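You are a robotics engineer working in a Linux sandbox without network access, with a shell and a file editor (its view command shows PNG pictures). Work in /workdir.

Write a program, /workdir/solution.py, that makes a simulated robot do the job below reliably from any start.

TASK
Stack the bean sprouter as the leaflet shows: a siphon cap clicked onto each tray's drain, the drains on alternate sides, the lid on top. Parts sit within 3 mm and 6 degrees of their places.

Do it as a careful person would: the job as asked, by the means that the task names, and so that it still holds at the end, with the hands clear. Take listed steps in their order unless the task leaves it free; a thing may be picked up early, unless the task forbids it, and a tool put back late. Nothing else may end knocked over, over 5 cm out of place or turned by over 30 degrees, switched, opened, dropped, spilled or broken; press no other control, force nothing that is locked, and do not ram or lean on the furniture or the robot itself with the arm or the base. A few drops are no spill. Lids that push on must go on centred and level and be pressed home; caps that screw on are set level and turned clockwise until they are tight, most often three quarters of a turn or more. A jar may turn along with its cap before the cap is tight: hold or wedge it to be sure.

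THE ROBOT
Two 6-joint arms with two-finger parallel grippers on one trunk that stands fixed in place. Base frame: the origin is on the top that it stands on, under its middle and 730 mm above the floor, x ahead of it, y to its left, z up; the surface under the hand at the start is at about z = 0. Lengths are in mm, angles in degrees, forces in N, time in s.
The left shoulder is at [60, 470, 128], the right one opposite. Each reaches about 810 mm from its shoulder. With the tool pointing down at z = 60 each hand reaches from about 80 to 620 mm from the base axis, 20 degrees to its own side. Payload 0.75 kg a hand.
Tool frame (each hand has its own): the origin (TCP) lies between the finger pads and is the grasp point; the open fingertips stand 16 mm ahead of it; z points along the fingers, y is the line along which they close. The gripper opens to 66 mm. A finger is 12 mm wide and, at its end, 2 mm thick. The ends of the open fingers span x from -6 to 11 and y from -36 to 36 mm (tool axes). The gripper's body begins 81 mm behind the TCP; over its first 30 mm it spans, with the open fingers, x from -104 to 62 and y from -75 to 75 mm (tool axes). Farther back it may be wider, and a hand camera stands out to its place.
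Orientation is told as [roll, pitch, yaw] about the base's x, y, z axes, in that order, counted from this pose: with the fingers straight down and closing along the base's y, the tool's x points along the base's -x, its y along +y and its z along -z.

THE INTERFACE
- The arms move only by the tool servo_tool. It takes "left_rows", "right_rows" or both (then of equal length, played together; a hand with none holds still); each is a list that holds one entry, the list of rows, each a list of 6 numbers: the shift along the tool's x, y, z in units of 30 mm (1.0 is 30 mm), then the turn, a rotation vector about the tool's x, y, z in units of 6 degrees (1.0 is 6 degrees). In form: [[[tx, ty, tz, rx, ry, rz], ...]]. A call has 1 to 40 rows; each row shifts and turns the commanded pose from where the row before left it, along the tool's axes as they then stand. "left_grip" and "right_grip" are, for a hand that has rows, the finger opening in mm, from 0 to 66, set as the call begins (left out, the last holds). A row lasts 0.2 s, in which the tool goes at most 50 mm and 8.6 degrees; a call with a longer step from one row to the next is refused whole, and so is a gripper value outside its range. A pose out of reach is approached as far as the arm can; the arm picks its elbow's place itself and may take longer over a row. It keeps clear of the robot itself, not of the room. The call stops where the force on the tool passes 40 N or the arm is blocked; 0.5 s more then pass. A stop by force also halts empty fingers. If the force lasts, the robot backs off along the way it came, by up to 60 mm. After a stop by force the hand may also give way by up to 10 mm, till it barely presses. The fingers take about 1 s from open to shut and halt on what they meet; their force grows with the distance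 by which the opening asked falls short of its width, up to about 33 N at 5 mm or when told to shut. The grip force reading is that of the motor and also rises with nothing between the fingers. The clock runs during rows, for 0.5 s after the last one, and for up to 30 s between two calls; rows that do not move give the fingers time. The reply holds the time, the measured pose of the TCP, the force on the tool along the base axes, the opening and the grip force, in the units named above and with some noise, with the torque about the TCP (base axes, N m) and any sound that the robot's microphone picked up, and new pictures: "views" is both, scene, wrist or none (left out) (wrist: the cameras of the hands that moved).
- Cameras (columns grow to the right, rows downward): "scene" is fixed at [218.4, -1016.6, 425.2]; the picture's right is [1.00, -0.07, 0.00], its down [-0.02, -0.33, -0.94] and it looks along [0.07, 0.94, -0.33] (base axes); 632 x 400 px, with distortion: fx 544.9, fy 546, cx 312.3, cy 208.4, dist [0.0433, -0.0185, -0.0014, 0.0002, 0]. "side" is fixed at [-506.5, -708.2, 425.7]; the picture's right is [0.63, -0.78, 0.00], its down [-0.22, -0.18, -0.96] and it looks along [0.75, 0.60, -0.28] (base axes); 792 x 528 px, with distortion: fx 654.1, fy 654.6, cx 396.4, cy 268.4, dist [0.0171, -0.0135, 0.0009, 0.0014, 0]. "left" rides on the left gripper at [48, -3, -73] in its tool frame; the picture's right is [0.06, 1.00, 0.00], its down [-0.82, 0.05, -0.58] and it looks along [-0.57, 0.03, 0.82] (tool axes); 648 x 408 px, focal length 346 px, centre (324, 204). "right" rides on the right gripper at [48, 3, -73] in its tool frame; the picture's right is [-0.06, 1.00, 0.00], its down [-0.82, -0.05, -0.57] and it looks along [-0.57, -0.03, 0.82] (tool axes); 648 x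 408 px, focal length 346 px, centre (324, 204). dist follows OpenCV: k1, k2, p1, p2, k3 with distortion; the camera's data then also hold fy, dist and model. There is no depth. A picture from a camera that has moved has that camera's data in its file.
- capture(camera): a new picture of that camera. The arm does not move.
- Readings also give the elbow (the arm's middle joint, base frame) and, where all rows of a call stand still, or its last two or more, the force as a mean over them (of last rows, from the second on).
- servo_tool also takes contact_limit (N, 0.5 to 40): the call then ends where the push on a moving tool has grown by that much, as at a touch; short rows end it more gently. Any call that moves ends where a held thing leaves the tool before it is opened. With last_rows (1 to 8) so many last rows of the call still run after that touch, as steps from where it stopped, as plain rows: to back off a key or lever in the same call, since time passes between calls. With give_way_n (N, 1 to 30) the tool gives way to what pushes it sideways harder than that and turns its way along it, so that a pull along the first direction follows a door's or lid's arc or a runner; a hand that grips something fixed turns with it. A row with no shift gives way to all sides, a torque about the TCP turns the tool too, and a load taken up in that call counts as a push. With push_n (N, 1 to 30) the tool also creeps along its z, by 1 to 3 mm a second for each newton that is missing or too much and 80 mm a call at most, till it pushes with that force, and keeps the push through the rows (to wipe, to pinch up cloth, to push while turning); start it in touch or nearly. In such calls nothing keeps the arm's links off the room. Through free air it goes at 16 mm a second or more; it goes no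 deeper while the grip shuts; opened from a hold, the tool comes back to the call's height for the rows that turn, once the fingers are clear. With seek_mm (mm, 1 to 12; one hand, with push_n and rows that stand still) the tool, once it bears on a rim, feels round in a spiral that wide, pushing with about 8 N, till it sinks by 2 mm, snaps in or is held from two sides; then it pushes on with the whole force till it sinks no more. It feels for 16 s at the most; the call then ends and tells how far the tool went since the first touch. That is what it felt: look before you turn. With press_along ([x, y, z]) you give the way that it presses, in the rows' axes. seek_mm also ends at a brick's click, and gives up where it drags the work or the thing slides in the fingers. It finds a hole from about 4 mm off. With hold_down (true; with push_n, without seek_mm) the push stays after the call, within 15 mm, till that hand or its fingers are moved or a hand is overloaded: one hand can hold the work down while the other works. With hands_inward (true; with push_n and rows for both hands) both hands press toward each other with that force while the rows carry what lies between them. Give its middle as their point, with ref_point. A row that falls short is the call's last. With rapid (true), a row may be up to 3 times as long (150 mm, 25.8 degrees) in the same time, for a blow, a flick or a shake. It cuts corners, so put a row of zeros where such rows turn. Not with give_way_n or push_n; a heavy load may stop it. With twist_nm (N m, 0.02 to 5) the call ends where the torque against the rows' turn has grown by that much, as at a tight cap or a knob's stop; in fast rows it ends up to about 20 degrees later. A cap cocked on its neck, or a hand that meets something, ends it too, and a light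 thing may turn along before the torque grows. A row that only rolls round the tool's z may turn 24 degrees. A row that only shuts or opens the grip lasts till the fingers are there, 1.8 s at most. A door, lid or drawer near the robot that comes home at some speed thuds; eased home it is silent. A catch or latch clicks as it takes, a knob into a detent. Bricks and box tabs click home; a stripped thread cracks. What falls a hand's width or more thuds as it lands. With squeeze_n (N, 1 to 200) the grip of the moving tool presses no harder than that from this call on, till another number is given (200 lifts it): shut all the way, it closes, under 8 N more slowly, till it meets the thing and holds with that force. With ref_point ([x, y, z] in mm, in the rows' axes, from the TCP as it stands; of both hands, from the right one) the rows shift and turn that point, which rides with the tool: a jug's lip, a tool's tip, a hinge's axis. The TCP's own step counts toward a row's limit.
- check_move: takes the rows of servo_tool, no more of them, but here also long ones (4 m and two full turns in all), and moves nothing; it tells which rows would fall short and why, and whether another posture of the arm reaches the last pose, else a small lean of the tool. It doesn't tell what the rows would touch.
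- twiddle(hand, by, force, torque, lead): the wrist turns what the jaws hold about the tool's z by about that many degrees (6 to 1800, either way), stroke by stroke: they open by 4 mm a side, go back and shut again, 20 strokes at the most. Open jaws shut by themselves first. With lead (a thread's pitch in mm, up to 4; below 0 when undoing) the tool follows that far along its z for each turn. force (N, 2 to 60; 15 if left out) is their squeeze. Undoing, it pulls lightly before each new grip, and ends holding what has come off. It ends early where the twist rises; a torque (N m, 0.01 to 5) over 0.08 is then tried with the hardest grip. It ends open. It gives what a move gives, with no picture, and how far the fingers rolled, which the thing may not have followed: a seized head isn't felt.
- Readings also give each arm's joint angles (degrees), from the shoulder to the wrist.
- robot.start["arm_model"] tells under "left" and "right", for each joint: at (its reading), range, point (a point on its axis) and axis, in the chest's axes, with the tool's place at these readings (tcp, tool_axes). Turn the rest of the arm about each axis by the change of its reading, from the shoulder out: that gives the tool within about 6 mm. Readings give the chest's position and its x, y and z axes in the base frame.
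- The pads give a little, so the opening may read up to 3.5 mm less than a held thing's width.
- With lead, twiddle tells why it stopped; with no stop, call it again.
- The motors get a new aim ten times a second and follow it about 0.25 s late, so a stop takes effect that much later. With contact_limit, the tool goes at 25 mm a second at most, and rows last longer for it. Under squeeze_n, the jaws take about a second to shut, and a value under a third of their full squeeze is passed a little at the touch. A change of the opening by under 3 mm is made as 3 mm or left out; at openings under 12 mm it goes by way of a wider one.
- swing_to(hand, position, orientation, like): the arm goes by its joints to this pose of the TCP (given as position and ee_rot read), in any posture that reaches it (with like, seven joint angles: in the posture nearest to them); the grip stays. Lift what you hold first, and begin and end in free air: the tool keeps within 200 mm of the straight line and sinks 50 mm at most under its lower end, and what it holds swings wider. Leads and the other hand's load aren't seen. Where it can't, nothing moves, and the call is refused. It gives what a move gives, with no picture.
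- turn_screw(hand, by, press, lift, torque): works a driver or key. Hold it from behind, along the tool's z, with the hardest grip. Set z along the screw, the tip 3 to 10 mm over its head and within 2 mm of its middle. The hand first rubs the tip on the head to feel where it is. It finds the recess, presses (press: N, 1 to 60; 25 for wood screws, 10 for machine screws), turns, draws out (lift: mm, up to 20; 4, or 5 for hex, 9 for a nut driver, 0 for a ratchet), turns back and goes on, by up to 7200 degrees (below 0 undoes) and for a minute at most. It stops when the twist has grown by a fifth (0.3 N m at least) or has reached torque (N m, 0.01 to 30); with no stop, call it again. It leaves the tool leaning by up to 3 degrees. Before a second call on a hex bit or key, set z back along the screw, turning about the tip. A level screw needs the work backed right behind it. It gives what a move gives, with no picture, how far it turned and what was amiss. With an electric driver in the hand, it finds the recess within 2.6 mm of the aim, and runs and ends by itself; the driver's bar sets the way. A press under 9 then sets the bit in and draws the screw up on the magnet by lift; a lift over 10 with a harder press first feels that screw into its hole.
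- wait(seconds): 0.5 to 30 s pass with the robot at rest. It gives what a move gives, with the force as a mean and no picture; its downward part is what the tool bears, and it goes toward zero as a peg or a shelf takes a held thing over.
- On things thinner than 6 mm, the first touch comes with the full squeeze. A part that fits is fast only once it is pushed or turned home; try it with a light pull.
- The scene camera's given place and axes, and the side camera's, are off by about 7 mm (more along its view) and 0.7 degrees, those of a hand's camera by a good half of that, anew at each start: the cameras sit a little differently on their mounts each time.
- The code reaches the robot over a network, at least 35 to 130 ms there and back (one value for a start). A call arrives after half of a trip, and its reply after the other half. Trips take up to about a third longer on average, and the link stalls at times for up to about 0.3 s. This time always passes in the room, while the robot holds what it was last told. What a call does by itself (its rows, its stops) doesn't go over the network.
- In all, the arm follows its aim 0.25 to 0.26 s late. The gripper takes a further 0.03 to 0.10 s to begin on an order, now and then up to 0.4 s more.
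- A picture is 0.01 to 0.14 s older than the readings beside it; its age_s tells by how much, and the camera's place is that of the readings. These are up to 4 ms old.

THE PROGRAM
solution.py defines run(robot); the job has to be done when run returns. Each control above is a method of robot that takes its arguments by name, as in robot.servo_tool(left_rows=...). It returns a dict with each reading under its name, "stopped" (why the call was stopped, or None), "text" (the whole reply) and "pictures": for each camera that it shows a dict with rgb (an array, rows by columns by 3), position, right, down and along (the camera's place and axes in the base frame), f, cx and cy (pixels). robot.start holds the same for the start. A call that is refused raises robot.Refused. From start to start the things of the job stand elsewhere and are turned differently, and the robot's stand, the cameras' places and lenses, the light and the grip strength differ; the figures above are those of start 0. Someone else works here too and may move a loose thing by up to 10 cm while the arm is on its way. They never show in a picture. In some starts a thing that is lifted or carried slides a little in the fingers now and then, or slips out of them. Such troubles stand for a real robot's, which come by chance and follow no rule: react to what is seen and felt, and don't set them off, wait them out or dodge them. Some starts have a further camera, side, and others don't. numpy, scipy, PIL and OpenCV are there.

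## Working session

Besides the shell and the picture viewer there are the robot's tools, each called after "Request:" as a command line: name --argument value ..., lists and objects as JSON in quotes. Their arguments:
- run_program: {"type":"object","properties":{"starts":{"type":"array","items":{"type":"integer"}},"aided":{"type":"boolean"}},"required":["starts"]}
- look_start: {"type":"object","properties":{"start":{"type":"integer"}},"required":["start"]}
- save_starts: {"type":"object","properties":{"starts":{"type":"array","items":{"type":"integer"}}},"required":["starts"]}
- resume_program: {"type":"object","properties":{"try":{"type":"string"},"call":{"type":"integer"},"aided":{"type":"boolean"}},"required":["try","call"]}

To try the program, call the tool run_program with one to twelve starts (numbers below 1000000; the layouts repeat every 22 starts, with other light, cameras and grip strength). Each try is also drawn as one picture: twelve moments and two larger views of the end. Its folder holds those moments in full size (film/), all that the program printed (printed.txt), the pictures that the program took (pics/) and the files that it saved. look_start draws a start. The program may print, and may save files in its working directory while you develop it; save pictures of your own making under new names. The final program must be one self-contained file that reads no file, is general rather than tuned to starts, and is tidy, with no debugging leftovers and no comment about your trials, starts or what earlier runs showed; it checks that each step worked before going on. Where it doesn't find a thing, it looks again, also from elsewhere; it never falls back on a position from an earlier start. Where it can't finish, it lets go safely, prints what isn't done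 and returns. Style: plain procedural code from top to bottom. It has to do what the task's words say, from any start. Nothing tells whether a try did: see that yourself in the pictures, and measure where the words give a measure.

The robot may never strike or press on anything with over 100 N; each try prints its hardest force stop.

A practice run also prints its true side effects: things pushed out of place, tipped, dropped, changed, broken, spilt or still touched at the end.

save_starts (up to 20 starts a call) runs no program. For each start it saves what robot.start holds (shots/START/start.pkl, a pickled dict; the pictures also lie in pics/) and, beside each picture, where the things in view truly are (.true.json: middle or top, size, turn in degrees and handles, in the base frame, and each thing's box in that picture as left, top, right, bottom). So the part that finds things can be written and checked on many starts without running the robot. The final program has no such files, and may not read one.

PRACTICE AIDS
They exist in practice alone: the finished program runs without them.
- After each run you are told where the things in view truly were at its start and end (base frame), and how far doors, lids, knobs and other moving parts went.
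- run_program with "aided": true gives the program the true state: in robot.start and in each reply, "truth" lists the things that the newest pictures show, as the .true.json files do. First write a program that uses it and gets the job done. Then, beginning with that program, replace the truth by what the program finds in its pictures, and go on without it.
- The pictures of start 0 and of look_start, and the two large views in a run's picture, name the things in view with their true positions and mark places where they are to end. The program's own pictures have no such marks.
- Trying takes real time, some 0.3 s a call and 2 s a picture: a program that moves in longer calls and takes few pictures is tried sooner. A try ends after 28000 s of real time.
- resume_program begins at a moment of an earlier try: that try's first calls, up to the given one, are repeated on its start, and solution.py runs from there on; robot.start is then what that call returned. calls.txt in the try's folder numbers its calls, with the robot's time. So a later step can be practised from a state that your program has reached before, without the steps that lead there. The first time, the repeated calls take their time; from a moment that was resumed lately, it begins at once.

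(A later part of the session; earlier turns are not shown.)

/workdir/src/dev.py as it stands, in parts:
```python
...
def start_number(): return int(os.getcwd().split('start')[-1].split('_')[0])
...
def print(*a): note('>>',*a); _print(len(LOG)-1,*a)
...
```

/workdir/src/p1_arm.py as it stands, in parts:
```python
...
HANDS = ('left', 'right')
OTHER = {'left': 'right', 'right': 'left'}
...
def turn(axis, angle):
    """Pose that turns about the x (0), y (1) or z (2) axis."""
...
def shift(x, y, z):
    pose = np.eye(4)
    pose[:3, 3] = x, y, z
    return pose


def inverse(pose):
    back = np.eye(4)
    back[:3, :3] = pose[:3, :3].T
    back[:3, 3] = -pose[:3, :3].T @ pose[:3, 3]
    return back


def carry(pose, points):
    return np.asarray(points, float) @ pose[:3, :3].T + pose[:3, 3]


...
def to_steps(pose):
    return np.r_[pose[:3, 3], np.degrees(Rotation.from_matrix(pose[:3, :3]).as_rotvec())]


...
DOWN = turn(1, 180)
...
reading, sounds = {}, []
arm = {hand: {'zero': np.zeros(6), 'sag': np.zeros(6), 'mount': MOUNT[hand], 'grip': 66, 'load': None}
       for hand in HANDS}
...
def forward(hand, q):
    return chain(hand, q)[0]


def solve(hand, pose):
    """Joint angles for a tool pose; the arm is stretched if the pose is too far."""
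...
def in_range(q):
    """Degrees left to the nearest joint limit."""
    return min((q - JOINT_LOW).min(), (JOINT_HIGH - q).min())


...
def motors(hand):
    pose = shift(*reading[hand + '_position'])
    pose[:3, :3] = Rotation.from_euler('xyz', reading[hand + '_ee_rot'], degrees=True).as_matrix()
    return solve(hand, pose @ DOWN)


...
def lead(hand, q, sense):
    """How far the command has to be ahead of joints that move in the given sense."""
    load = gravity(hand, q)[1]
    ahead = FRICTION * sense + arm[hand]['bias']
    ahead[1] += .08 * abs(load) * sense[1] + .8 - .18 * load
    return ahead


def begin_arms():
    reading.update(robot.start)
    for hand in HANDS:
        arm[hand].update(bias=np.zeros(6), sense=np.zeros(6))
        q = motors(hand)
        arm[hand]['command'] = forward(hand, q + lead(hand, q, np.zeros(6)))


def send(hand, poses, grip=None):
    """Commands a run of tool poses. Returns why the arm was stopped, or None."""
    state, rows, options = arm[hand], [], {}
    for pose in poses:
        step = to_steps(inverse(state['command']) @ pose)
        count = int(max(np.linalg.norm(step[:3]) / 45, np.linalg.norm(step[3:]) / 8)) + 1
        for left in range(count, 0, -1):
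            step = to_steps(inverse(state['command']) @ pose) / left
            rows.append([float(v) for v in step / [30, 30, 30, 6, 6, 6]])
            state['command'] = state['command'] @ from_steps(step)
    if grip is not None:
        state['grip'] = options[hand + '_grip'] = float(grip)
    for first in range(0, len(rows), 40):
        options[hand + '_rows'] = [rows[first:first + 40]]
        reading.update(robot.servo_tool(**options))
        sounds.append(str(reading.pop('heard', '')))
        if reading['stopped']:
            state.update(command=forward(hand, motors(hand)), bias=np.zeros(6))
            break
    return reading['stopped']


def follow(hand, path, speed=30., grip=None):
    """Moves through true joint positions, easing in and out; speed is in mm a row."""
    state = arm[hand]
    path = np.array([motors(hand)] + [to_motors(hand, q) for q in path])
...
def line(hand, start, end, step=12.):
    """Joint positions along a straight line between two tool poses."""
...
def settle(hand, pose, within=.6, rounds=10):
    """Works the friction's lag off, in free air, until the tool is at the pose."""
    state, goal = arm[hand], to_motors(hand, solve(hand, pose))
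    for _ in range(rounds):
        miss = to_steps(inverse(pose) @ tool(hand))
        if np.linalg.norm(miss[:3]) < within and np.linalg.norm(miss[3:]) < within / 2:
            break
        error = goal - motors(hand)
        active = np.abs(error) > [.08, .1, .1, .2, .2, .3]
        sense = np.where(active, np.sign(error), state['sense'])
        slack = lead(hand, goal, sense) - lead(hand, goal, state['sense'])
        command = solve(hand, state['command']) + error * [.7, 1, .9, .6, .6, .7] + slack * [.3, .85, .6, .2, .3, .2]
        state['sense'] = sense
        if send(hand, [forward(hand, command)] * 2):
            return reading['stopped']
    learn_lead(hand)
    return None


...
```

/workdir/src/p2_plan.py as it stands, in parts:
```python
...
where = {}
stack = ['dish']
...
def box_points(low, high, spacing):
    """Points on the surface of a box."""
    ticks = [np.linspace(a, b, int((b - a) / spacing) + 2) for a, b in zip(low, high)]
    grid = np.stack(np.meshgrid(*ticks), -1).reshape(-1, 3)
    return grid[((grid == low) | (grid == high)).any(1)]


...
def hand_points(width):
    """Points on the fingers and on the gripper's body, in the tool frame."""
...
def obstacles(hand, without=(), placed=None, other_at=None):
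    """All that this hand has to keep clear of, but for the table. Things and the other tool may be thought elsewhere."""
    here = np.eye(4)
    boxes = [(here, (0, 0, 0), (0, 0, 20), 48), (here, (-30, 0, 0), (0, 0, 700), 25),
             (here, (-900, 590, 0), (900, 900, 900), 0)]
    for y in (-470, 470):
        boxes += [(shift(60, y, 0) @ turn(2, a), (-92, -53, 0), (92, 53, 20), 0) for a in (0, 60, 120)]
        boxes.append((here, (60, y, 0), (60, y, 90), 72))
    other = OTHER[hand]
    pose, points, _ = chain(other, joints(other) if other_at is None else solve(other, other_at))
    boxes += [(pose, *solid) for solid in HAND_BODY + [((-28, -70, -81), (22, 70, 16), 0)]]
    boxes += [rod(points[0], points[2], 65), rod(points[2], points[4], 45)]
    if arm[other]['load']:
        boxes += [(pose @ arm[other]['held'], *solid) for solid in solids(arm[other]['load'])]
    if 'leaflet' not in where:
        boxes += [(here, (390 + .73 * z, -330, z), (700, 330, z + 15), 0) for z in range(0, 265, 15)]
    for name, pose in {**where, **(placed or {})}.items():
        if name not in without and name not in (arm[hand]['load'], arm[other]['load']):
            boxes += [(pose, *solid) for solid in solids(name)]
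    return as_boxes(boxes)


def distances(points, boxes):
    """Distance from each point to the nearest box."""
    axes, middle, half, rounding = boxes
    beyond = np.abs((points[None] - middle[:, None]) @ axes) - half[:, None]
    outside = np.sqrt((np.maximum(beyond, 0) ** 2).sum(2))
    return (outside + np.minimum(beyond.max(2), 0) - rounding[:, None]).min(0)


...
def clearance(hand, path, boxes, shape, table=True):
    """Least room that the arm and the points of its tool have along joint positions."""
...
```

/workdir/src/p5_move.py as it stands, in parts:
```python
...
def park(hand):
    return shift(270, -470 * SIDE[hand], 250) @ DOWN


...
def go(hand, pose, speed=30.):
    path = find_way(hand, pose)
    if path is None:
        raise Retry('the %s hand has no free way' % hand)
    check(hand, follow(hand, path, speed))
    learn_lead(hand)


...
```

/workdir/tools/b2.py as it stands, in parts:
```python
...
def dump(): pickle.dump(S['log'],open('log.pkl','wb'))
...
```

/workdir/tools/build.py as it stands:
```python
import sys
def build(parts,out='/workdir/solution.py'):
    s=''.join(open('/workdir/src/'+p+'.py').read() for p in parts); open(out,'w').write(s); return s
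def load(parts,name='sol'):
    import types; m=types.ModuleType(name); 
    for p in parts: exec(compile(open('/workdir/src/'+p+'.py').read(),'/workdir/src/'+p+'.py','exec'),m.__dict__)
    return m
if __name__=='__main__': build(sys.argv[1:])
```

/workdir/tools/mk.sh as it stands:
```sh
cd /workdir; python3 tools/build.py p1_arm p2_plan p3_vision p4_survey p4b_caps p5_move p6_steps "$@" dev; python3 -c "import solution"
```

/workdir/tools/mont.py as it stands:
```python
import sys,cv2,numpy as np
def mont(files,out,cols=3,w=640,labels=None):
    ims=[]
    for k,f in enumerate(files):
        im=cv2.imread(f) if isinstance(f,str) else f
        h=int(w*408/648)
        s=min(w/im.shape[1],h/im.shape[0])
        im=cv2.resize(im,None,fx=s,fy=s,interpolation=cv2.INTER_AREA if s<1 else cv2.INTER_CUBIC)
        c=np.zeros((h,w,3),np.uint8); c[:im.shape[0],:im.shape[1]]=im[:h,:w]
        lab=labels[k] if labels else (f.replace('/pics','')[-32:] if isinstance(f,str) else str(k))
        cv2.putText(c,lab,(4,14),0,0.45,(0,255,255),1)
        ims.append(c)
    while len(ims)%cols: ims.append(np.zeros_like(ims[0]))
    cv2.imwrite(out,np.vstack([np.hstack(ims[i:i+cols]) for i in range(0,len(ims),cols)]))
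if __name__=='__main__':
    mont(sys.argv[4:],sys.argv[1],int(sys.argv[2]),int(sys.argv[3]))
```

View /workdir/runs/017_start3/film.png

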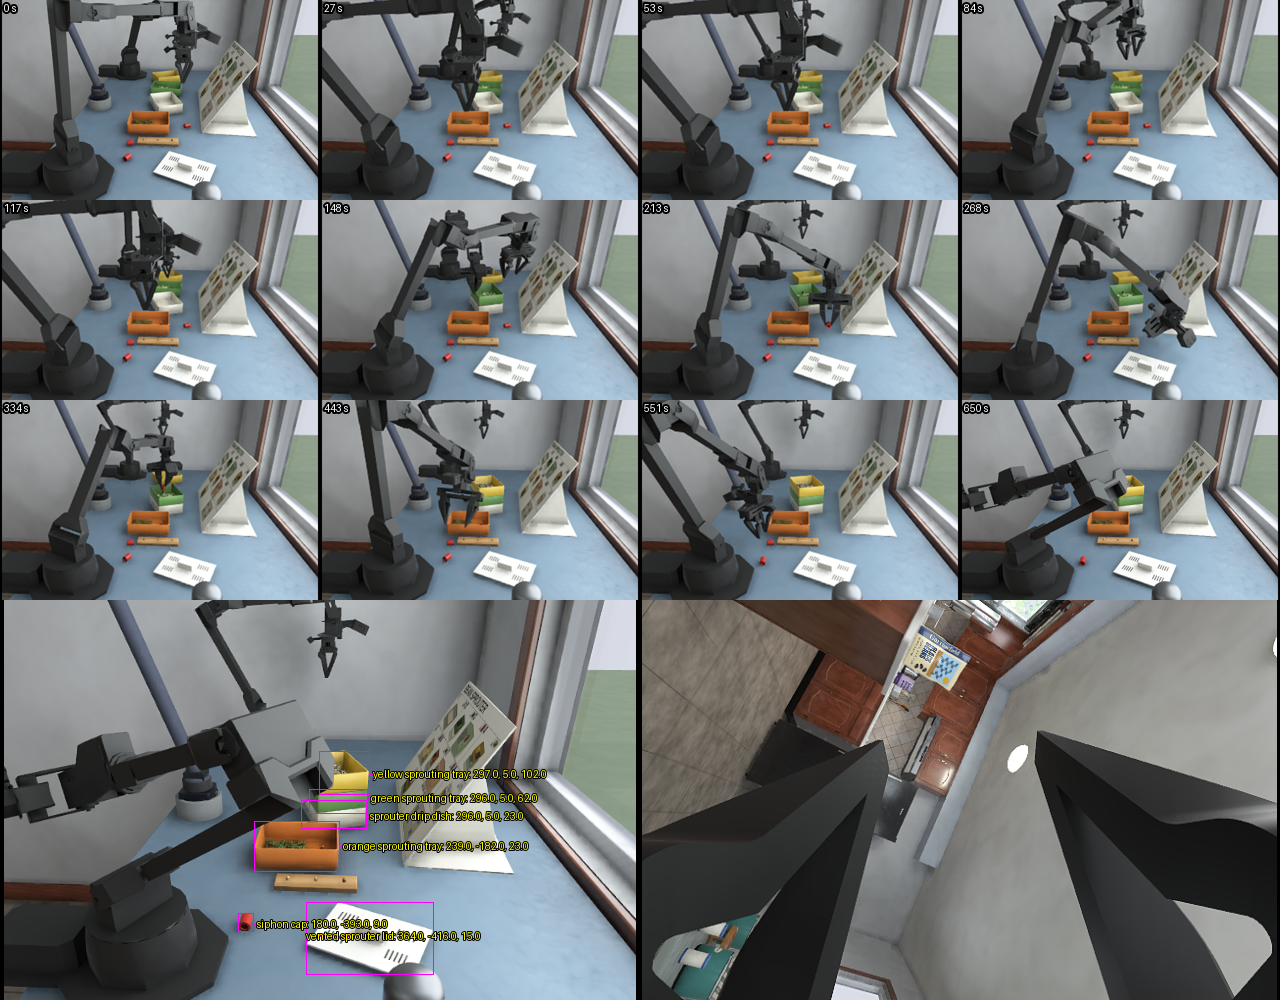

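```bash
cd /workdir && cat > tools/calls.py <<'E'
import sys,glob,pickle; sys.path.insert(0,'/workdir/tools')
from data import *
S=load(['p1_arm']); L=pickle.load(open(glob.glob('/workdir/runs/%s/log.pkl'%sys.argv[1])[0],'rb')); np.set_printoptions(precision=0)
names=sys.argv[4:]
for k in range(int(sys.argv[2]),min(int(sys.argv[3]),len(L))):
    e=L[k]; r=e['r']; t=' '.join('%s%s y%d t%d'%(n,np.array(x['centre']),x['yaw'],x['tilt']) for n in names for x in r.get('truth',[]) if n in x['name'])
    if e['name']=='capture': print(k,'cap',e['args']['camera'],e['tag'],t); continue
    h='left' if 'left_rows' in e['args'] else 'right'; q=np.delete(r[h+'_joint angles'],2)
    print(k,h[0],len(e['args'][h+'_rows'][0]),np.array(r[h+'_position']),q,'cmd',S.solve(h,e['cmd'][h]),'g%.1f'%r[h+'_grip_width'],np.array(r[h+'_contact_force']),t,(r['stopped'] or '')[:60])
E
python3 tools/calls.py 017_start3 231 244; python3 tools/calls.py 017_start3 287 299
```

```text
231 r 7 [ 188. -376.   44.] [ 34. -25. 152.   2.  55. -26.] cmd [ 33. -25. 151.   3.  55. -27.] g17.1 [  4.  -0. -12.]  
232 r 20 [ 182. -378.   46.] [ 34. -27. 153.   2.  56. -54.] cmd [ 35. -29. 154.   2.  57. -85.] g16.9 [12.  5. -3.]  
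233 cap right put 
234 r 22 [ 182. -378.   45.] [ 34. -27. 153.   2.  55. -54.] cmd [  39.  -24.  158.   -2.   49. -111.] g16.9 [4. 4. 3.]  
235 r 4 [ 182. -378.   45.] [ 34. -27. 153.   2.  55. -54.] cmd [  41.  -19.  162.   -5.   44. -128.] g16.9 [4. 3. 2.]  
236 r 4 [ 182. -378.   45.] [ 34. -27. 153.   2.  55. -54.] cmd [  44.  -14.  165.   -7.   39. -145.] g16.9 [4. 3. 3.]  
237 r 4 [ 182. -378.   45.] [ 35. -27. 153.   2.  55. -55.] cmd [  47.   -9.  169.  -10.   34. -162.] g16.9 [3. 4. 2.]  
238 r 5 [ 184. -378.   46.] [ 35. -27. 153.   2.  55. -55.] cmd [  47.   -9.  169.  -10.   34. -162.] g33.9 [ 4. -1. -1.]  
239 r 9 [ 184. -378.   46.] [ 35. -27. 153.   2.  55. -55.] cmd [  47.  -15.  163.  -10.   44. -163.] g34.3 [-3.  0. -3.]  stopped in row 2 (right hand): the arm was blocked (hand on 
240 r 21 [ 260. -466.  244.] [ -1. -28. 114.   2.  97.  -1.] cmd [ -1. -28. 113.   3.  97.  -1.] g35.0 [ -8.   2. -10.]  
241 r 5 [ 261. -466.  244.] [ -1. -28. 114.   2.  97.  -1.] cmd [ -1. -28. 113.   3.  97.  -1.] g65.9 [-6.  1. -7.]  
242 r 29 [ 194. -446.  126.] [ -35.  -34.  147.   29.   87. -131.] cmd [ -35.  -35.  148.   29.   87. -131.] g65.9 [ 8. -6.  3.]  
243 cap right  
287 r 5 [ 166. -292.   27.] [  23.    7.  142.   41.   68. -154.] cmd [  23.    5.  142.   41.   68. -153.] g16.9 [-2. -0. -3.]  
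288 r 6 [ 163. -293.   53.] [  23.    1.  142.   39.   73. -150.] cmd [  23.    0.  141.   39.   74. -149.] g16.9 [ -2.   2. -12.]  
289 r 37 [ 114. -356.   77.] [  54.  -14.  142.    7.   82. -108.] cmd [105. -10. 155. -48.  64. -40.] g16.8 [ 7.  9. -2.]  
290 cap right put 
291 r 40 [  28. -226.  189.] [  70.  -45.  146.   45.   54. -114.] cmd [ 156.    1.  169. -106.   42.   35.] g16.8 [8. 8. 4.]  
292 r 21 [  -4. -227.  206.] [  79.  -50.  149.   48.   46. -112.] cmd [ 156.    1.  169. -106.   42.   35.] g16.8 [6. 8. 5.]  
293 r 7 [-138. -370.  170.] [ 127.  -64.  163.   54.   37. -121.] cmd [ 174.   49.  175. -166.   49.   91.] g16.8 [ 9. -3.  7.]  
294 r 13 [-109. -616.  147.] [175. -54. 176.  97.  54. -95.] cmd [ -22.   76.  168. -136.  106.  -41.] g16.8 [ 7. -3.  9.]  
295 r 18 [-108. -600.  137.] [164. -58. 178.  90.  60. -84.] cmd [ 109.   74.  150. -116.   48.  147.] g16.8 [-15.  -1.  -1.]  
296 r 5 [-108. -600.  137.] [162. -58. 178.  89.  61. -84.] cmd [ 109.   74.  150. -116.   48.  147.] g34.9 [-4. -2.  4.]  
297 r 15 [-137. -577.  244.] [150. -58. 168.  98.  75. -56.] cmd [ 108.   64.  144. -124.   51.  164.] g34.9 [-1. -1. -8.]  
298 r 5 [-138. -577.  246.] [150. -58. 168.  98.  75. -56.] cmd [ 108.   64.  144. -124.   51.  164.] g43.8 [ 1. -5. -4.]  
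```

```bash
cd /workdir && python3 - <<'E'
import pickle
L=pickle.load(open('runs/017_start3/log.pkl','rb'))
for k in (232,234,235,289,291,293,297):
    print(k,[l for l in L[k]['r']['text'].split('\n') if not l.startswith(('left','right_','chest','right joints'))], [x for x in L[k]['r'] if not x.startswith(('left','right_','chest'))])
import glob
seen=set()
for f in glob.glob('runs/*/log.pkl'):
    for e in pickle.load(open(f,'rb')):
        for l in e['r'].get('text','').split('\n'):
            if not l.startswith(('left_','right_','chest','right joints','left joints','clock','truth')):
                import re; k=re.sub(r'[-\d.]+','#',l)[:200]
                if k not in seen: seen.add(k); print(f[5:16],l[:260])
E
```

```text
232 ['clock: 468.1', "right hand out of reach, approached as far as the arm can: row 10 (row 10: the arm would meet the robot's body; short by 1.0 mm and 4.0 degrees)"] ['stopped', 'text', 'clock', 'right hand out of reach, approached as far as the arm can', "right joints allow a turn about the tool's z of", 'truth', 'pictures']
234 ['clock: 469.4', "right hand out of reach, approached as far as the arm can: row 3 (row 3: the arm would meet the robot's body; short by 3.0 mm and 1.0 degrees)"] ['stopped', 'text', 'clock', 'right hand out of reach, approached as far as the arm can', "right joints allow a turn about the tool's z of", 'truth', 'pictures']
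235 ['clock: 470.1', "right hand out of reach, approached as far as the arm can: row 1 (row 1: the arm would meet the robot's body; short by 10.0 mm and 7.0 degrees)"] ['stopped', 'text', 'clock', 'right hand out of reach, approached as far as the arm can', "right joints allow a turn about the tool's z of", 'truth', 'pictures']
289 ['clock: 621.6', "right hand out of reach, approached as far as the arm can: row 17 (row 17: the arm would meet the robot's body; short by 8.0 mm and 7.0 degrees)", 'stops so far: 1'] ['stopped', 'text', 'clock', 'right hand out of reach, approached as far as the arm can', "right joints allow a turn about the tool's z of", 'stops so far', 'truth', 'pictures']
291 ['clock: 630.2', 'stops so far: 1'] ['stopped', 'text', 'clock', "right joints allow a turn about the tool's z of", 'stops so far', 'truth', 'pictures']
293 ['clock: 637.0', 'stops so far: 1'] ['stopped', 'text', 'clock', "right joints allow a turn about the tool's z of", 'stops so far', 'truth', 'pictures']
297 ['clock: 646.2', 'stops so far: 1'] ['stopped', 'text', 'clock', "right joints allow a turn about the tool's z of", 'stops so far', 'truth', 'pictures']
014_start3/ taken
014_start3/ the left tool went since the first touch: [2.1, 1.8, -7.4]
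014_start3/ stopped in row 3 (left hand): it sank and bears again, or is held from two sides; the commanded pose is now the measured one
016_start3/ the right tool went since the first touch: [-1.6, 0.7, -6.0]
016_start3/ stopped in row 3 (right hand): it sank and bears again, or is held from two sides; the commanded pose is now the measured one
016_start3/ heard: snap
016_start3/ stops so far: 1, the hardest at 40 N
016_start3/ stopped in row 3 (right hand): the force on the tool passed its limit at 40 N (the readings are from after the stop); the commanded pose is now the measured one
006_start9/ head pan, tilt: [1.4, 53.7]
006_start7/ the left upper arm leant on something, up to 47 N
006_start7/ hardest press of base, trunk or arm so far: 47 N
006_start7/ stops so far: 1
006_start7/ stopped in row 13 (left hand): the arm was blocked (upper arm on something outside); the commanded pose is now the measured one
017_start3/ right hand out of reach, approached as far as the arm can: row 10 (row 10: the arm would meet the robot's body; short by 1.0 mm and 4.0 degrees)
017_start3/ stopped in row 2 (right hand): the arm was blocked (hand on the robot's body); the commanded pose is now the measured one
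017_start3/ right hand out of reach, approached as far as the arm can: row 12 (row 12: joint 1, 3 at its end (1 is at the shoulder); short by 23.0 mm and 7.0 degrees)
017_start3/ heard: thud, thud
005_start0/ stopped in row 11 (right hand): the held thing left the tool; the commanded pose is now the measured one
```

```bash
cd /workdir
cat > src/x_probe.py <<'E'

def run(r):
    global robot
    robot=r; begin_arms()
    for h in HANDS: go(h,park(h))
    h='right'; rng=np.random.default_rng(start_number()); out=[]; t0=time.time()
    q0=solve(h,arm[h]['command'])
    while len(out)<700:
        a=rng.uniform(-30,70); rad=rng.uniform(90,330); z=rng.uniform(10,260)
        T=shift(60+rad*np.cos(np.radians(a)),-470+rad*np.sin(np.radians(a)),z)@turn(2,rng.uniform(0,360))@turn(1,-rng.uniform(-30,60))@DOWN
        q=solve(h,T)
        if in_range(q)<0 or abs(q[0])>100: continue
        path=np.linspace(q0,q,41); P=[forward(h,x) for x in path]
        if clearance(h,[q],obstacles(h),hand_points(66),table=False)>60 and rng.random()<.8: continue
        rows=[[float(v) for v in to_steps(inverse(a)@b)/[30,30,30,6,6,6]] for a,b in zip(P,P[1:])]
        try: t=robot.r.check_move(right_rows=[rows])['text']
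        except Exception as e: t='EXC '+str(e)
        out.append((path,t))
    pickle.dump(out,open('probe.pkl','wb')); print(time.time()-t0)
E
sh tools/mk.sh x_probe
```

```text
(no output)
```

Request:
run_program --starts '[3,4]' --aided true

```text
start 3: the program ran to its end; ended at 57 s after 702 calls; force stops 0; side effects: none; picture: runs/018_start3/film.png
truly, at the start (base frame, mm): sprouter drip dish middle [296.0, 5.0, 23.0], turned -71.0 degrees; green sprouting tray middle [296.0, 185.0, 23.0], turned -5.0 degrees; yellow sprouting tray middle [294.0, 372.0, 23.0], turned -156.0 degrees; orange sprouting tray middle [239.0, -182.0, 23.0], turned 1.0 degrees; vented sprouter lid middle [364.0, -416.0, 15.0], turned 157.0 degrees; siphon cap middle [186.0, -297.0, 9.0], turned -163.0 degrees; siphon cap middle [382.0, -168.0, 9.0], turned -153.0 degrees; siphon cap middle [190.0, -375.0, 9.0], turned 62.0 degrees; peg rack middle [278.0, -278.0, 9.0], turned -90.0 degrees; leaflet middle [543.0, -4.0, 133.0], turned -94.0 degrees
truly, at the end (base frame, mm): sprouter drip dish middle [296.0, 5.0, 23.0], turned -71.0 degrees; green sprouting tray middle [296.0, 185.0, 23.0], turned -5.0 degrees; yellow sprouting tray middle [294.0, 372.0, 23.0], turned -156.0 degrees; orange sprouting tray middle [239.0, -182.0, 23.0], turned 1.0 degrees; vented sprouter lid middle [364.0, -416.0, 15.0], turned 157.0 degrees; siphon cap middle [186.0, -297.0, 9.0], turned -163.0 degrees; siphon cap middle [382.0, -168.0, 9.0], turned -153.0 degrees; siphon cap middle [190.0, -375.0, 9.0], turned 62.0 degrees; peg rack middle [278.0, -278.0, 9.0], turned -90.0 degrees; red plug middle [245.0, -670.0, 8.0], turned -90.0 degrees; red plug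 middle [245.0, -750.0, 8.0], turned -90.0 degrees
2 70.71038150787354

start 4: the program ran to its end; ended at 87 s after 702 calls; force stops 0; side effects: none; picture: runs/018_start4/film.png
truly, at the start (base frame, mm): sprouter drip dish middle [250.0, 29.0, 23.0], turned -26.0 degrees; green sprouting tray middle [194.0, 204.0, 23.0], turned 7.0 degrees; yellow sprouting tray middle [267.0, 413.0, 23.0], turned 31.0 degrees; orange sprouting tray middle [231.0, -148.0, 23.0], turned 88.0 degrees; vented sprouter lid middle [382.0, -409.0, 15.0], turned 125.0 degrees; siphon cap middle [332.0, -126.0, 9.0], turned 145.0 degrees; siphon cap middle [148.0, -150.0, 9.0], turned -126.0 degrees; siphon cap middle [135.0, -87.0, 9.0], turned 15.0 degrees; leaflet middle [533.0, 106.0, 133.0], turned -79.0 degrees; peg rack middle [278.0, -278.0, 9.0], turned -90.0 degrees
truly, at the end (base frame, mm): sprouter drip dish middle [250.0, 29.0, 23.0], turned -26.0 degrees; green sprouting tray middle [194.0, 204.0, 23.0], turned 7.0 degrees; yellow sprouting tray middle [267.0, 413.0, 23.0], turned 31.0 degrees; orange sprouting tray middle [231.0, -148.0, 23.0], turned 88.0 degrees; vented sprouter lid middle [382.0, -409.0, 15.0], turned 125.0 degrees; siphon cap middle [332.0, -126.0, 9.0], turned 145.0 degrees; siphon cap middle [148.0, -150.0, 9.0], turned -126.0 degrees; siphon cap middle [135.0, -87.0, 9.0], turned 15.0 degrees; peg rack middle [278.0, -278.0, 9.0], turned -90.0 degrees; red plug middle [245.0, -670.0, 8.0], turned -90.0 degrees; red lead middle [124.0, -710.0, 3.0]
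2 77.59524250030518
```

```bash
cd /workdir && cat > tmp/t.py <<'E'
import sys,re,collections; sys.path.insert(0,'tools')
from data import *
S=load(['p1_arm','p2_plan'])
D=pickle.load(open('runs/018_start3/probe.pkl','rb'))+pickle.load(open('runs/018_start4/probe.pkl','rb'))
C=collections.Counter(re.sub(r'[\d.]+','#',t)[:150] for p,t in D)
for k,v in C.most_common(8): print(v,k)
print([t for p,t in D if 'body' in t][:2])
E
python3 tmp/t.py
```

```text
1122 every row is in reach
35 right hand would fall short: row #, #, # (row #: the arm would meet the robot's body; short by # mm and # degrees; no clear posture reaches the last p
33 right hand would fall short: row # (row #: the arm would meet the robot's body; short by # mm and # degrees; no clear posture reaches the last pose fr
29 right hand would fall short: row #, #, #, #, # (row #: the arm would meet the robot's body; short by # mm and # degrees; no clear posture reaches the 
25 right hand would fall short: row #, #, #, # (row #: the arm would meet the robot's body; short by # mm and # degrees; no clear posture reaches the las
24 right hand would fall short: row #, # (row #: the arm would meet the robot's body; short by # mm and # degrees; no clear posture reaches the last pose
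22 right hand would fall short: row #, #, #, #, #, #, #, #, # (row #: the arm would meet the robot's body; short by # mm and # degrees; no clear posture 
22 right hand would fall short: row #, #, #, #, #, #, #, #, #, # (row #: the arm would meet the robot's body; short by # mm and # degrees; no clear postu
["right hand would fall short: row 38, 39, 40 (row 38: the arm would meet the robot's body; short by 7.0 mm and 0.0 degrees; no clear posture reaches the last pose from here; it does with the tool turned by [-9.0, 12.0, 1.0] degrees about the base axes)", "right hand would fall short: row 36, 37, 38, 39, 40 (row 36: the arm would meet the robot's body; short by 4.0 mm and 3.0 degrees; no clear posture reaches the last pose from here)"]
```

```bash
cd /workdir && cat > tools/fit_self.py <<'E'
import sys,re,collections; sys.path.insert(0,'tools')
from data import *
from scipy.optimize import minimize
S=load(['p1_arm','p2_plan'])
D=pickle.load(open('runs/018_start3/probe.pkl','rb'))+pickle.load(open('runs/018_start4/probe.pkl','rb'))
free=[];hit=[];edge=[]
for p,t in D:
    m=re.search(r'\(row (\d+): (.*?);',t)
    if not m: free.append(p[-1]); continue
    k=int(m.group(1))
    if 'body' not in m.group(2): print(t[:150]); continue
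    hit.append(p[k]); edge.append(p[k-1])
free,hit,edge=map(np.array,(free,hit,edge)); print(len(free),len(hit))
def frames(Q):
    W=[S.shift(60,-470,128)@S.turn(2,q[0]) for q in Q]; T=[S.forward('right',q) for q in Q]
    return np.array([S.inverse(w)@t for w,t in zip(W,T)]),np.array([S.inverse(w@S.turn(1,q[1]))@t for w,t,q in zip(W,T,Q)])
pickle.dump((free,hit,edge),open('tmp/self.pkl','wb'))
if __name__=='__main__':
    pts=S.hand_points(66)
    Fw,Fu=frames(edge)
    for name,P in (('fingers',pts[:-len(S.BODY_POINTS)]),)+tuple((str(i),S.box_points(lo,hi,12)) for i,(lo,hi,_) in enumerate(S.HAND_BODY)):
        w=P@Fw[:,:3,:3].transpose(0,2,1)+Fw[:,None,:3,3]; u=P@Fu[:,:3,:3].transpose(0,2,1)+Fu[:,None,:3,3]
        dw=np.hypot(np.hypot(w[...,0],w[...,1]),np.maximum(w[...,2]-0,0)); du=np.hypot(np.hypot(u[...,0],u[...,1]),np.maximum(np.abs(u[...,2]-150)-150,0))
        print(name,'waist',np.percentile(dw.min(1),[0,5,25,50,75]),'upper',np.percentile(du.min(1),[0,5,25,50,75]))
    # picture: hand points nearest to the arm in the upper-arm frame
    img=np.full((700,1400,3),255,np.uint8)
    for Q,col in ((np.vstack([free,edge]),(0,160,0)),):
        Fw,Fu=frames(Q)
        for F,ox,oy in ((Fu,100,500),(Fw,800,400)):
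            p=(pts@F[:,:3,:3].transpose(0,2,1)+F[:,None,:3,3]).reshape(-1,3)
            for lim,c in ((70,(200,200,255)),(45,(120,200,120)),(20,(0,0,0))):
                s=p[np.abs(p[:,1])<lim]; x=(ox+1.6*s[:,0]).astype(int); y=(oy-1.6*s[:,2]).astype(int); ok=(x>=0)&(x<1400)&(y>=0)&(y<700)&(s[:,0]<300); img[y[ok],x[ok]]=c
            for t in range(0,301,50):
                cv2.line(img,(int(ox+1.6*t),0),(int(ox+1.6*t),700),(255,150,0),1)
            for t in range(-100,301,50): cv2.line(img,(ox,int(oy-1.6*t)),(ox+480,int(oy-1.6*t)),(255,150,0) if t else (0,0,255),1)
    cv2.imwrite('tmp/a.png',img)
E
python3 tools/fit_self.py
```

```text
1122 278
fingers waist [ 35.68  50.19  72.92  90.27 101.5 ] upper [ 35.68  50.18  71.98  90.27 102.6 ]
0 waist [ 53.13  71.54  88.58 102.74 114.22] upper [ 53.13  71.23  87.62 102.09 113.84]
1 waist [ 72.47 102.64 123.17 136.58 148.08] upper [ 72.47 102.19 123.05 136.17 147.06]
2 waist [ 46.58 106.48 133.23 152.98 166.54] upper [ 46.58  99.28 132.34 151.12 164.58]
3 waist [ 51.01  76.24 107.43 131.09 156.32] upper [ 51.01  76.16 107.15 131.36 156.93]
```

View /workdir/tmp/a.png

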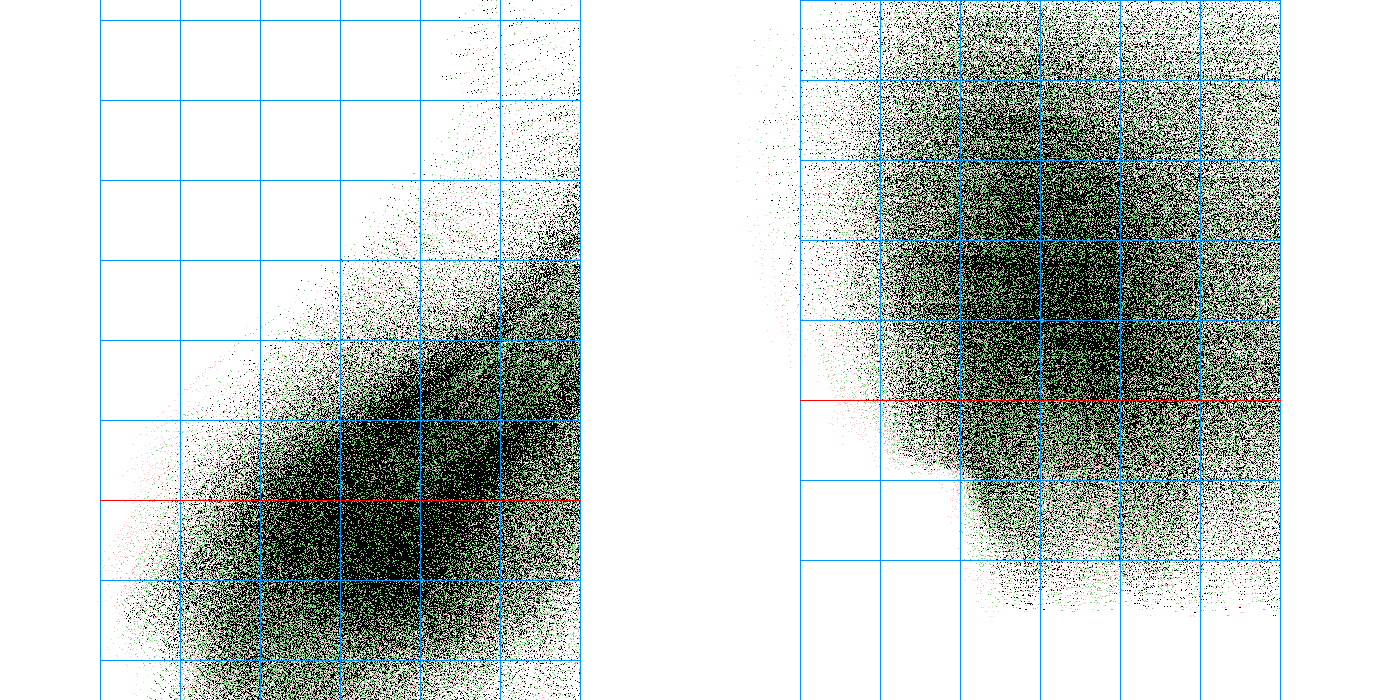

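```bash
cd /workdir && cat > tmp/t.py <<'E'
import sys,re,collections; sys.path.insert(0,'tools')
from data import *
S=load(['p1_arm','p2_plan'])
free,hit,edge=pickle.load(open('tmp/self.pkl','rb'))
pts=S.hand_points(66)
img=np.full((700,1400,3),255,np.uint8)
def P(Q): return np.array([S.carry(S.forward('right',q),pts) for q in Q])-[60,-470,0]
p=P(np.vstack([free,edge])).reshape(-1,3)
for lo,hi,ox in ((-20,70,250),(95,130,950)):
    s=p[(p[:,2]>lo)&(p[:,2]<hi)&(np.abs(p[:,:2])<170).all(1)]
    img[(350-2*s[:,1]).astype(int),(ox+2*s[:,0]).astype(int).clip(0,1399)]=0
    for t in range(-100,151,50): cv2.line(img,(ox+2*t,0),(ox+2*t,700),(255,150,0) if t else (0,0,255),1); cv2.line(img,(ox-200,350-2*t),(ox+340,350-2*t),(255,150,0) if t else (0,0,255),1)
cv2.imwrite('tmp/a.png',img)
H=P(hit); E=P(edge); F=P(free)
def d(p,a,b,c,r):
    e=np.stack([np.abs(p[...,0])-a,np.abs(p[...,1])-b,p[...,2]-c],-1); return (np.linalg.norm(np.maximum(e,0),axis=-1)+np.minimum(e.max(-1),0)-r).min(1)
for par in ((100,100,83,0),(90,90,73,10),(80,80,63,20),(0,0,0,100)):
    print(par,'hit',np.percentile(d(H,*par),[5,50,80,90,95,100]),'edge',np.percentile(d(E,*par),[0,5,20,50,95]),'free',np.percentile(d(F,*par),[0,1,5]))
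E
python3 tmp/t.py
```

```text
(100, 100, 83, 0) hit [-14.15  -1.25   3.38   6.15  12.33  85.79] edge [-18.11 -10.74  -2.22   2.92  15.4 ] free [-18.12  -7.48   5.63]
(90, 90, 73, 10) hit [-14.15  -0.05   5.03   8.25  15.75  86.12] edge [-18.11 -10.74  -1.28   4.49  17.44] free [-18.12  -7.14   8.09]
(80, 80, 63, 20) hit [-13.53   2.11   8.08  11.39  16.34  87.31] edge [-18.11  -8.65  -0.08   6.56  20.5 ] free [-18.12  -3.42   9.85]
(0, 0, 0, 100) hit [11.1  27.9  34.3  37.27 39.49 93.53] edge [11.53 15.69 25.02 33.14 43.54] free [16.53 23.7  34.29]
```

View /workdir/tmp/a.png

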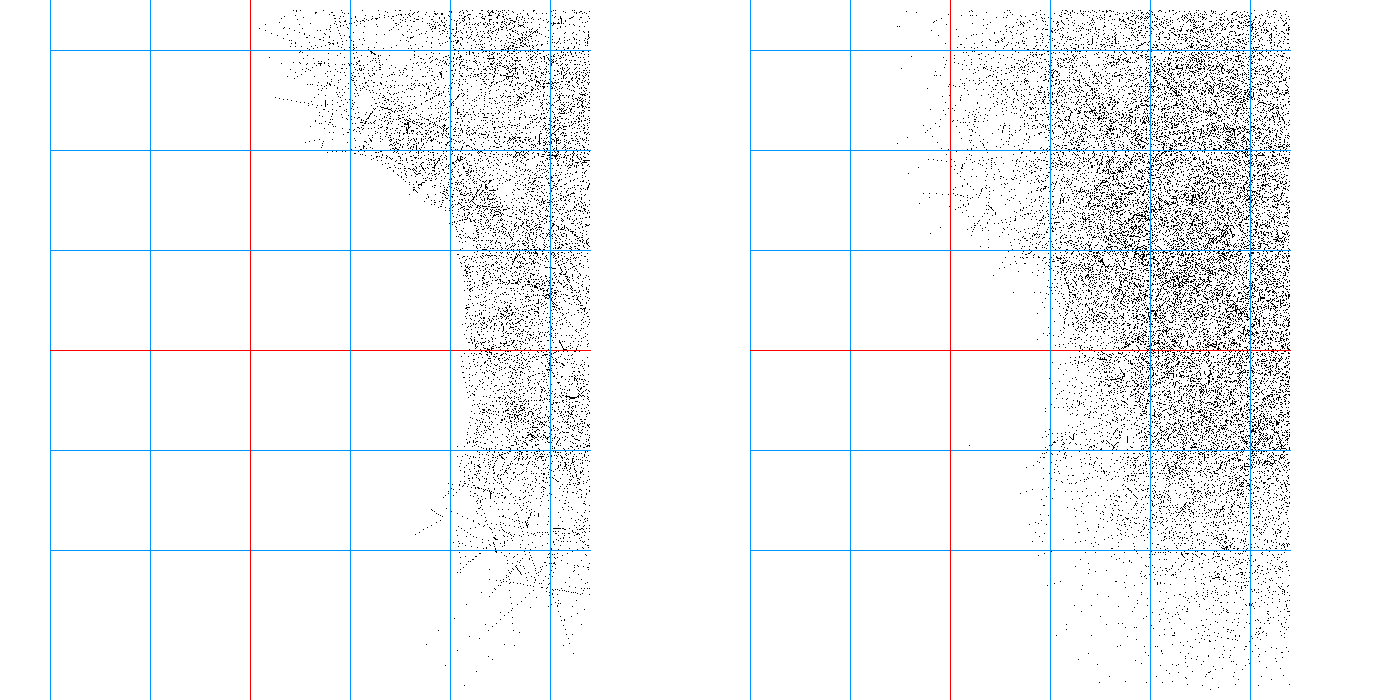

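```bash
cd /workdir && python3 - <<'E'
s=open('src/p2_plan.py').read()
old=s[s.index("        boxes += [(shift(60, y, 0) @ turn(2, a)"):s.index("    other = OTHER[hand]")]
s=s.replace(old,"""        boxes += [(shift(60, y, 0) @ turn(2, a), (-108, -52, 0), (108, 52, 86), 0) for a in (0, 40, 90, 140)]
        boxes.append((here, (60, y, 0), (60, y, 125), 56))
""")
open('src/p2_plan.py','w').write(s)
E
cat > tmp/t.py <<'E'
import sys,re,collections; sys.path.insert(0,'tools')
from data import *
S=load(['p1_arm','p2_plan','p3_vision','p4_survey','p4b_caps','p5_move'])
free,hit,edge=pickle.load(open('tmp/self.pkl','rb'))
S.where['leaflet']=S.shift(2000,0,0)
B=S.obstacles('right',other_at=S.park('left')); pts=S.hand_points(66)
c=lambda Q:np.array([S.clearance('right',[q],B,pts,table=False) for q in Q])
H,E,F=c(hit),c(edge),c(free)
print('hit',np.percentile(H,[5,50,80,90,95,98,100]),'edge',np.percentile(E,[0,5,20,50,95]),'free',np.percentile(F,[0,1,5]))
np.set_printoptions(precision=0)
for q,h in sorted(zip(hit,H),key=lambda a:-a[1])[:16]:
    p=S.carry(S.forward('right',q),pts); d=S.distances(p,B); print(q,round(h),pts[d.argmin()],p[d.argmin()]-[60,-470,0])
for st in range(22):
    D=pickle.load(open(f'tmp/sv{st}.pkl','rb')); print(st,sorted(int(np.linalg.norm(D['where'][n][:2,3]-[60,-470])) for n in ('cap0','cap1','cap2','lid'))[:2],end=' ')
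E
python3 tmp/t.py
```

```text
hit [-11.27  -4.16  -0.24   1.51   3.7    6.44  18.2 ] edge [-18.75  -7.82  -3.44  -0.31   7.49] free [-17.61  -5.67   2.04]
[ -35.  -44.  150.   36.  106. -124.] 18 [ 22.  63. -50.] [ 26.  26. 190.]
[ -42.  -50.  146.   30.  112. -116.] 18 [ 14.  48. -14.] [ 25.  45. 192.]
[ -33.  -40.  144.   29.  115. -126.] 18 [12. 44. -4.] [ 27.  41. 194.]
[  -9.  -43.  154.   35.   93. -109.] 10 [ 22.  63. -50.] [ 18.  49. 166.]
[-36. -20. 142.   9.  77.  18.] 8 [  8. -35.  16.] [ 95. -67.  71.]
[ -27.  -27.  153.   -2.   52. -136.] 6 [-21.  58. -39.] [ 84. -78.  85.]
[ 82. -34. 146. -25. 106. 121.] 6 [ 13. -46.  -9.] [ 44.  11. 168.]
[-17. -20. 144.   1.  78.   2.] 6 [  8. -33.  16.] [100. -58.  67.]
[ -65.  -28.  143.   24.  109. -144.] 6 [10. 39.  6.] [ 51.  -9. 159.]
[ 56. -26. 148.   1.  73.   4.] 6 [  8. -33.  16.] [85. 75. 59.]
[  42.  -28.  146.    6.   71. -143.] 5 [-9. 44. -4.] [89. 66. 89.]
[ -55.  -21.  151.   28.   59. -120.] 4 [ 22.  63. -50.] [ 82. -74.  90.]
[  33.  -13.  143.    9.   70. -132.] 4 [-14.  50. -19.] [91. 66. 85.]
[ 51. -32. 147. -12.  87. -25.] 4 [ 14.  48. -14.] [ 40.  45. 125.]
[ 58. -25. 144. -11.  74. 126.] 4 [ -5. -39.   6.] [77. 80. 89.]
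[-27. -36. 158.  -0.  57.   6.] 4 [ 20. -33. -39.] [ 82. -76.  87.]
0 [154, 199] 1 [161, 311] 2 [150, 201] 3 [168, 220] 4 [326, 334] 5 [177, 194] 6 [180, 213] 7 [351, 376] 8 [221, 243] 9 [157, 242] 10 [161, 335] 11 [288, 295] 12 [213, 238] 13 [152, 351] 14 [222, 339] 15 [203, 322] 16 [209, 219] 17 [221, 287] 18 [211, 216] 19 [266, 323] 20 [203, 302] 21 [195, 199] 
```

```bash
cd /workdir && python3 - <<'E'
s=open('src/p2_plan.py').read()
old=s[s.index("        boxes += [(shift(60, y, 0) @ turn(2, a)"):s.index("    other = OTHER[hand]")]
s=s.replace(old,"""        boxes += [(shift(60, y, 0) @ turn(2, a), (-108, -62, 0), (108, 62, 88), 0) for a in (0, 60, 120)]
        boxes.append((here, (60, y, 0), (60, y, 165), 62))
""")
open('src/p2_plan.py','w').write(s)
s=open('src/p1_arm.py').read()
s=s.replace("""            state.update(command=forward(hand, motors(hand)), bias=np.zeros(6))
            break
    return reading['stopped']
""","""            state.update(command=forward(hand, motors(hand)), bias=np.zeros(6))
            return reading['stopped']
        if 'out of reach' in reading['text']:
            state['bias'] = np.zeros(6)
            state['command'] = forward(hand, motors(hand) + lead(hand, motors(hand), state['sense']))
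            return 'a pose was out of reach'
    return None
""")
s=s.replace("""        error = goal - motors(hand)
""","""        error = goal - motors(hand)
        if np.abs(error).max() > 20:
            return 'it does not follow'
""")
s=s.replace("""        if send(hand, [forward(hand, command)] * 2):
            return reading['stopped']
""","""        stopped = send(hand, [forward(hand, command)] * 2)
        if stopped:
            return stopped
""")
open('src/p1_arm.py','w').write(s)
E
python3 tmp/t.py | head -5
cat > tools/show.py <<'E'
import sys,glob,pickle; sys.path.insert(0,'/workdir/tools')
from data import *
# show.py cols width run:k run:k ...
out=[]; cols,w=int(sys.argv[1]),int(sys.argv[2]); C={}
for a in sys.argv[3:]:
    run,ks=a.split(':')
    if run not in C: C[run]=pickle.load(open(glob.glob('/workdir/runs/%s/log.pkl'%run)[0],'rb'))
    for k in ks.split(','):
        im=list(C[run][int(k)]['r']['pictures'].values())[0]['rgb'][...,::-1].copy(); im=cv2.resize(im,(w,w*408//648),interpolation=cv2.INTER_AREA if w<648 else cv2.INTER_CUBIC); cv2.putText(im,run+':'+k,(5,16),0,.5,(255,255,255),2); cv2.putText(im,run+':'+k,(5,16),0,.5,(0,0,0),1); out.append(im)
while len(out)%cols: out.append(out[0]*0)
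cv2.imwrite('/workdir/tmp/a.png',np.vstack([np.hstack(out[i:i+cols]) for i in range(0,len(out),cols)]))
E
python3 tools/show.py 2 760 017_start3:139,149,163,167
```

```text
hit [-28.66  -6.54  -3.49  -2.11  -1.07   0.05   2.52] edge [-44.19 -25.34  -7.84  -2.96   2.46] free [-47.48 -28.05 -10.57]
[ 47. -20. 145.  -7.  75. -11.] 3 [ 8. 35. 16.] [71. 87. 60.]
[ -27.  -27.  153.   -2.   52. -136.] 2 [-21.  58. -39.] [ 84. -78.  85.]
[ 58. -25. 144. -11.  74. 126.] 1 [ -5. -39.   6.] [77. 80. 89.]
[ 45. -27. 144.  -5.  79. -12.] 1 [ 8. 33. 16.] [69. 86. 81.]
```

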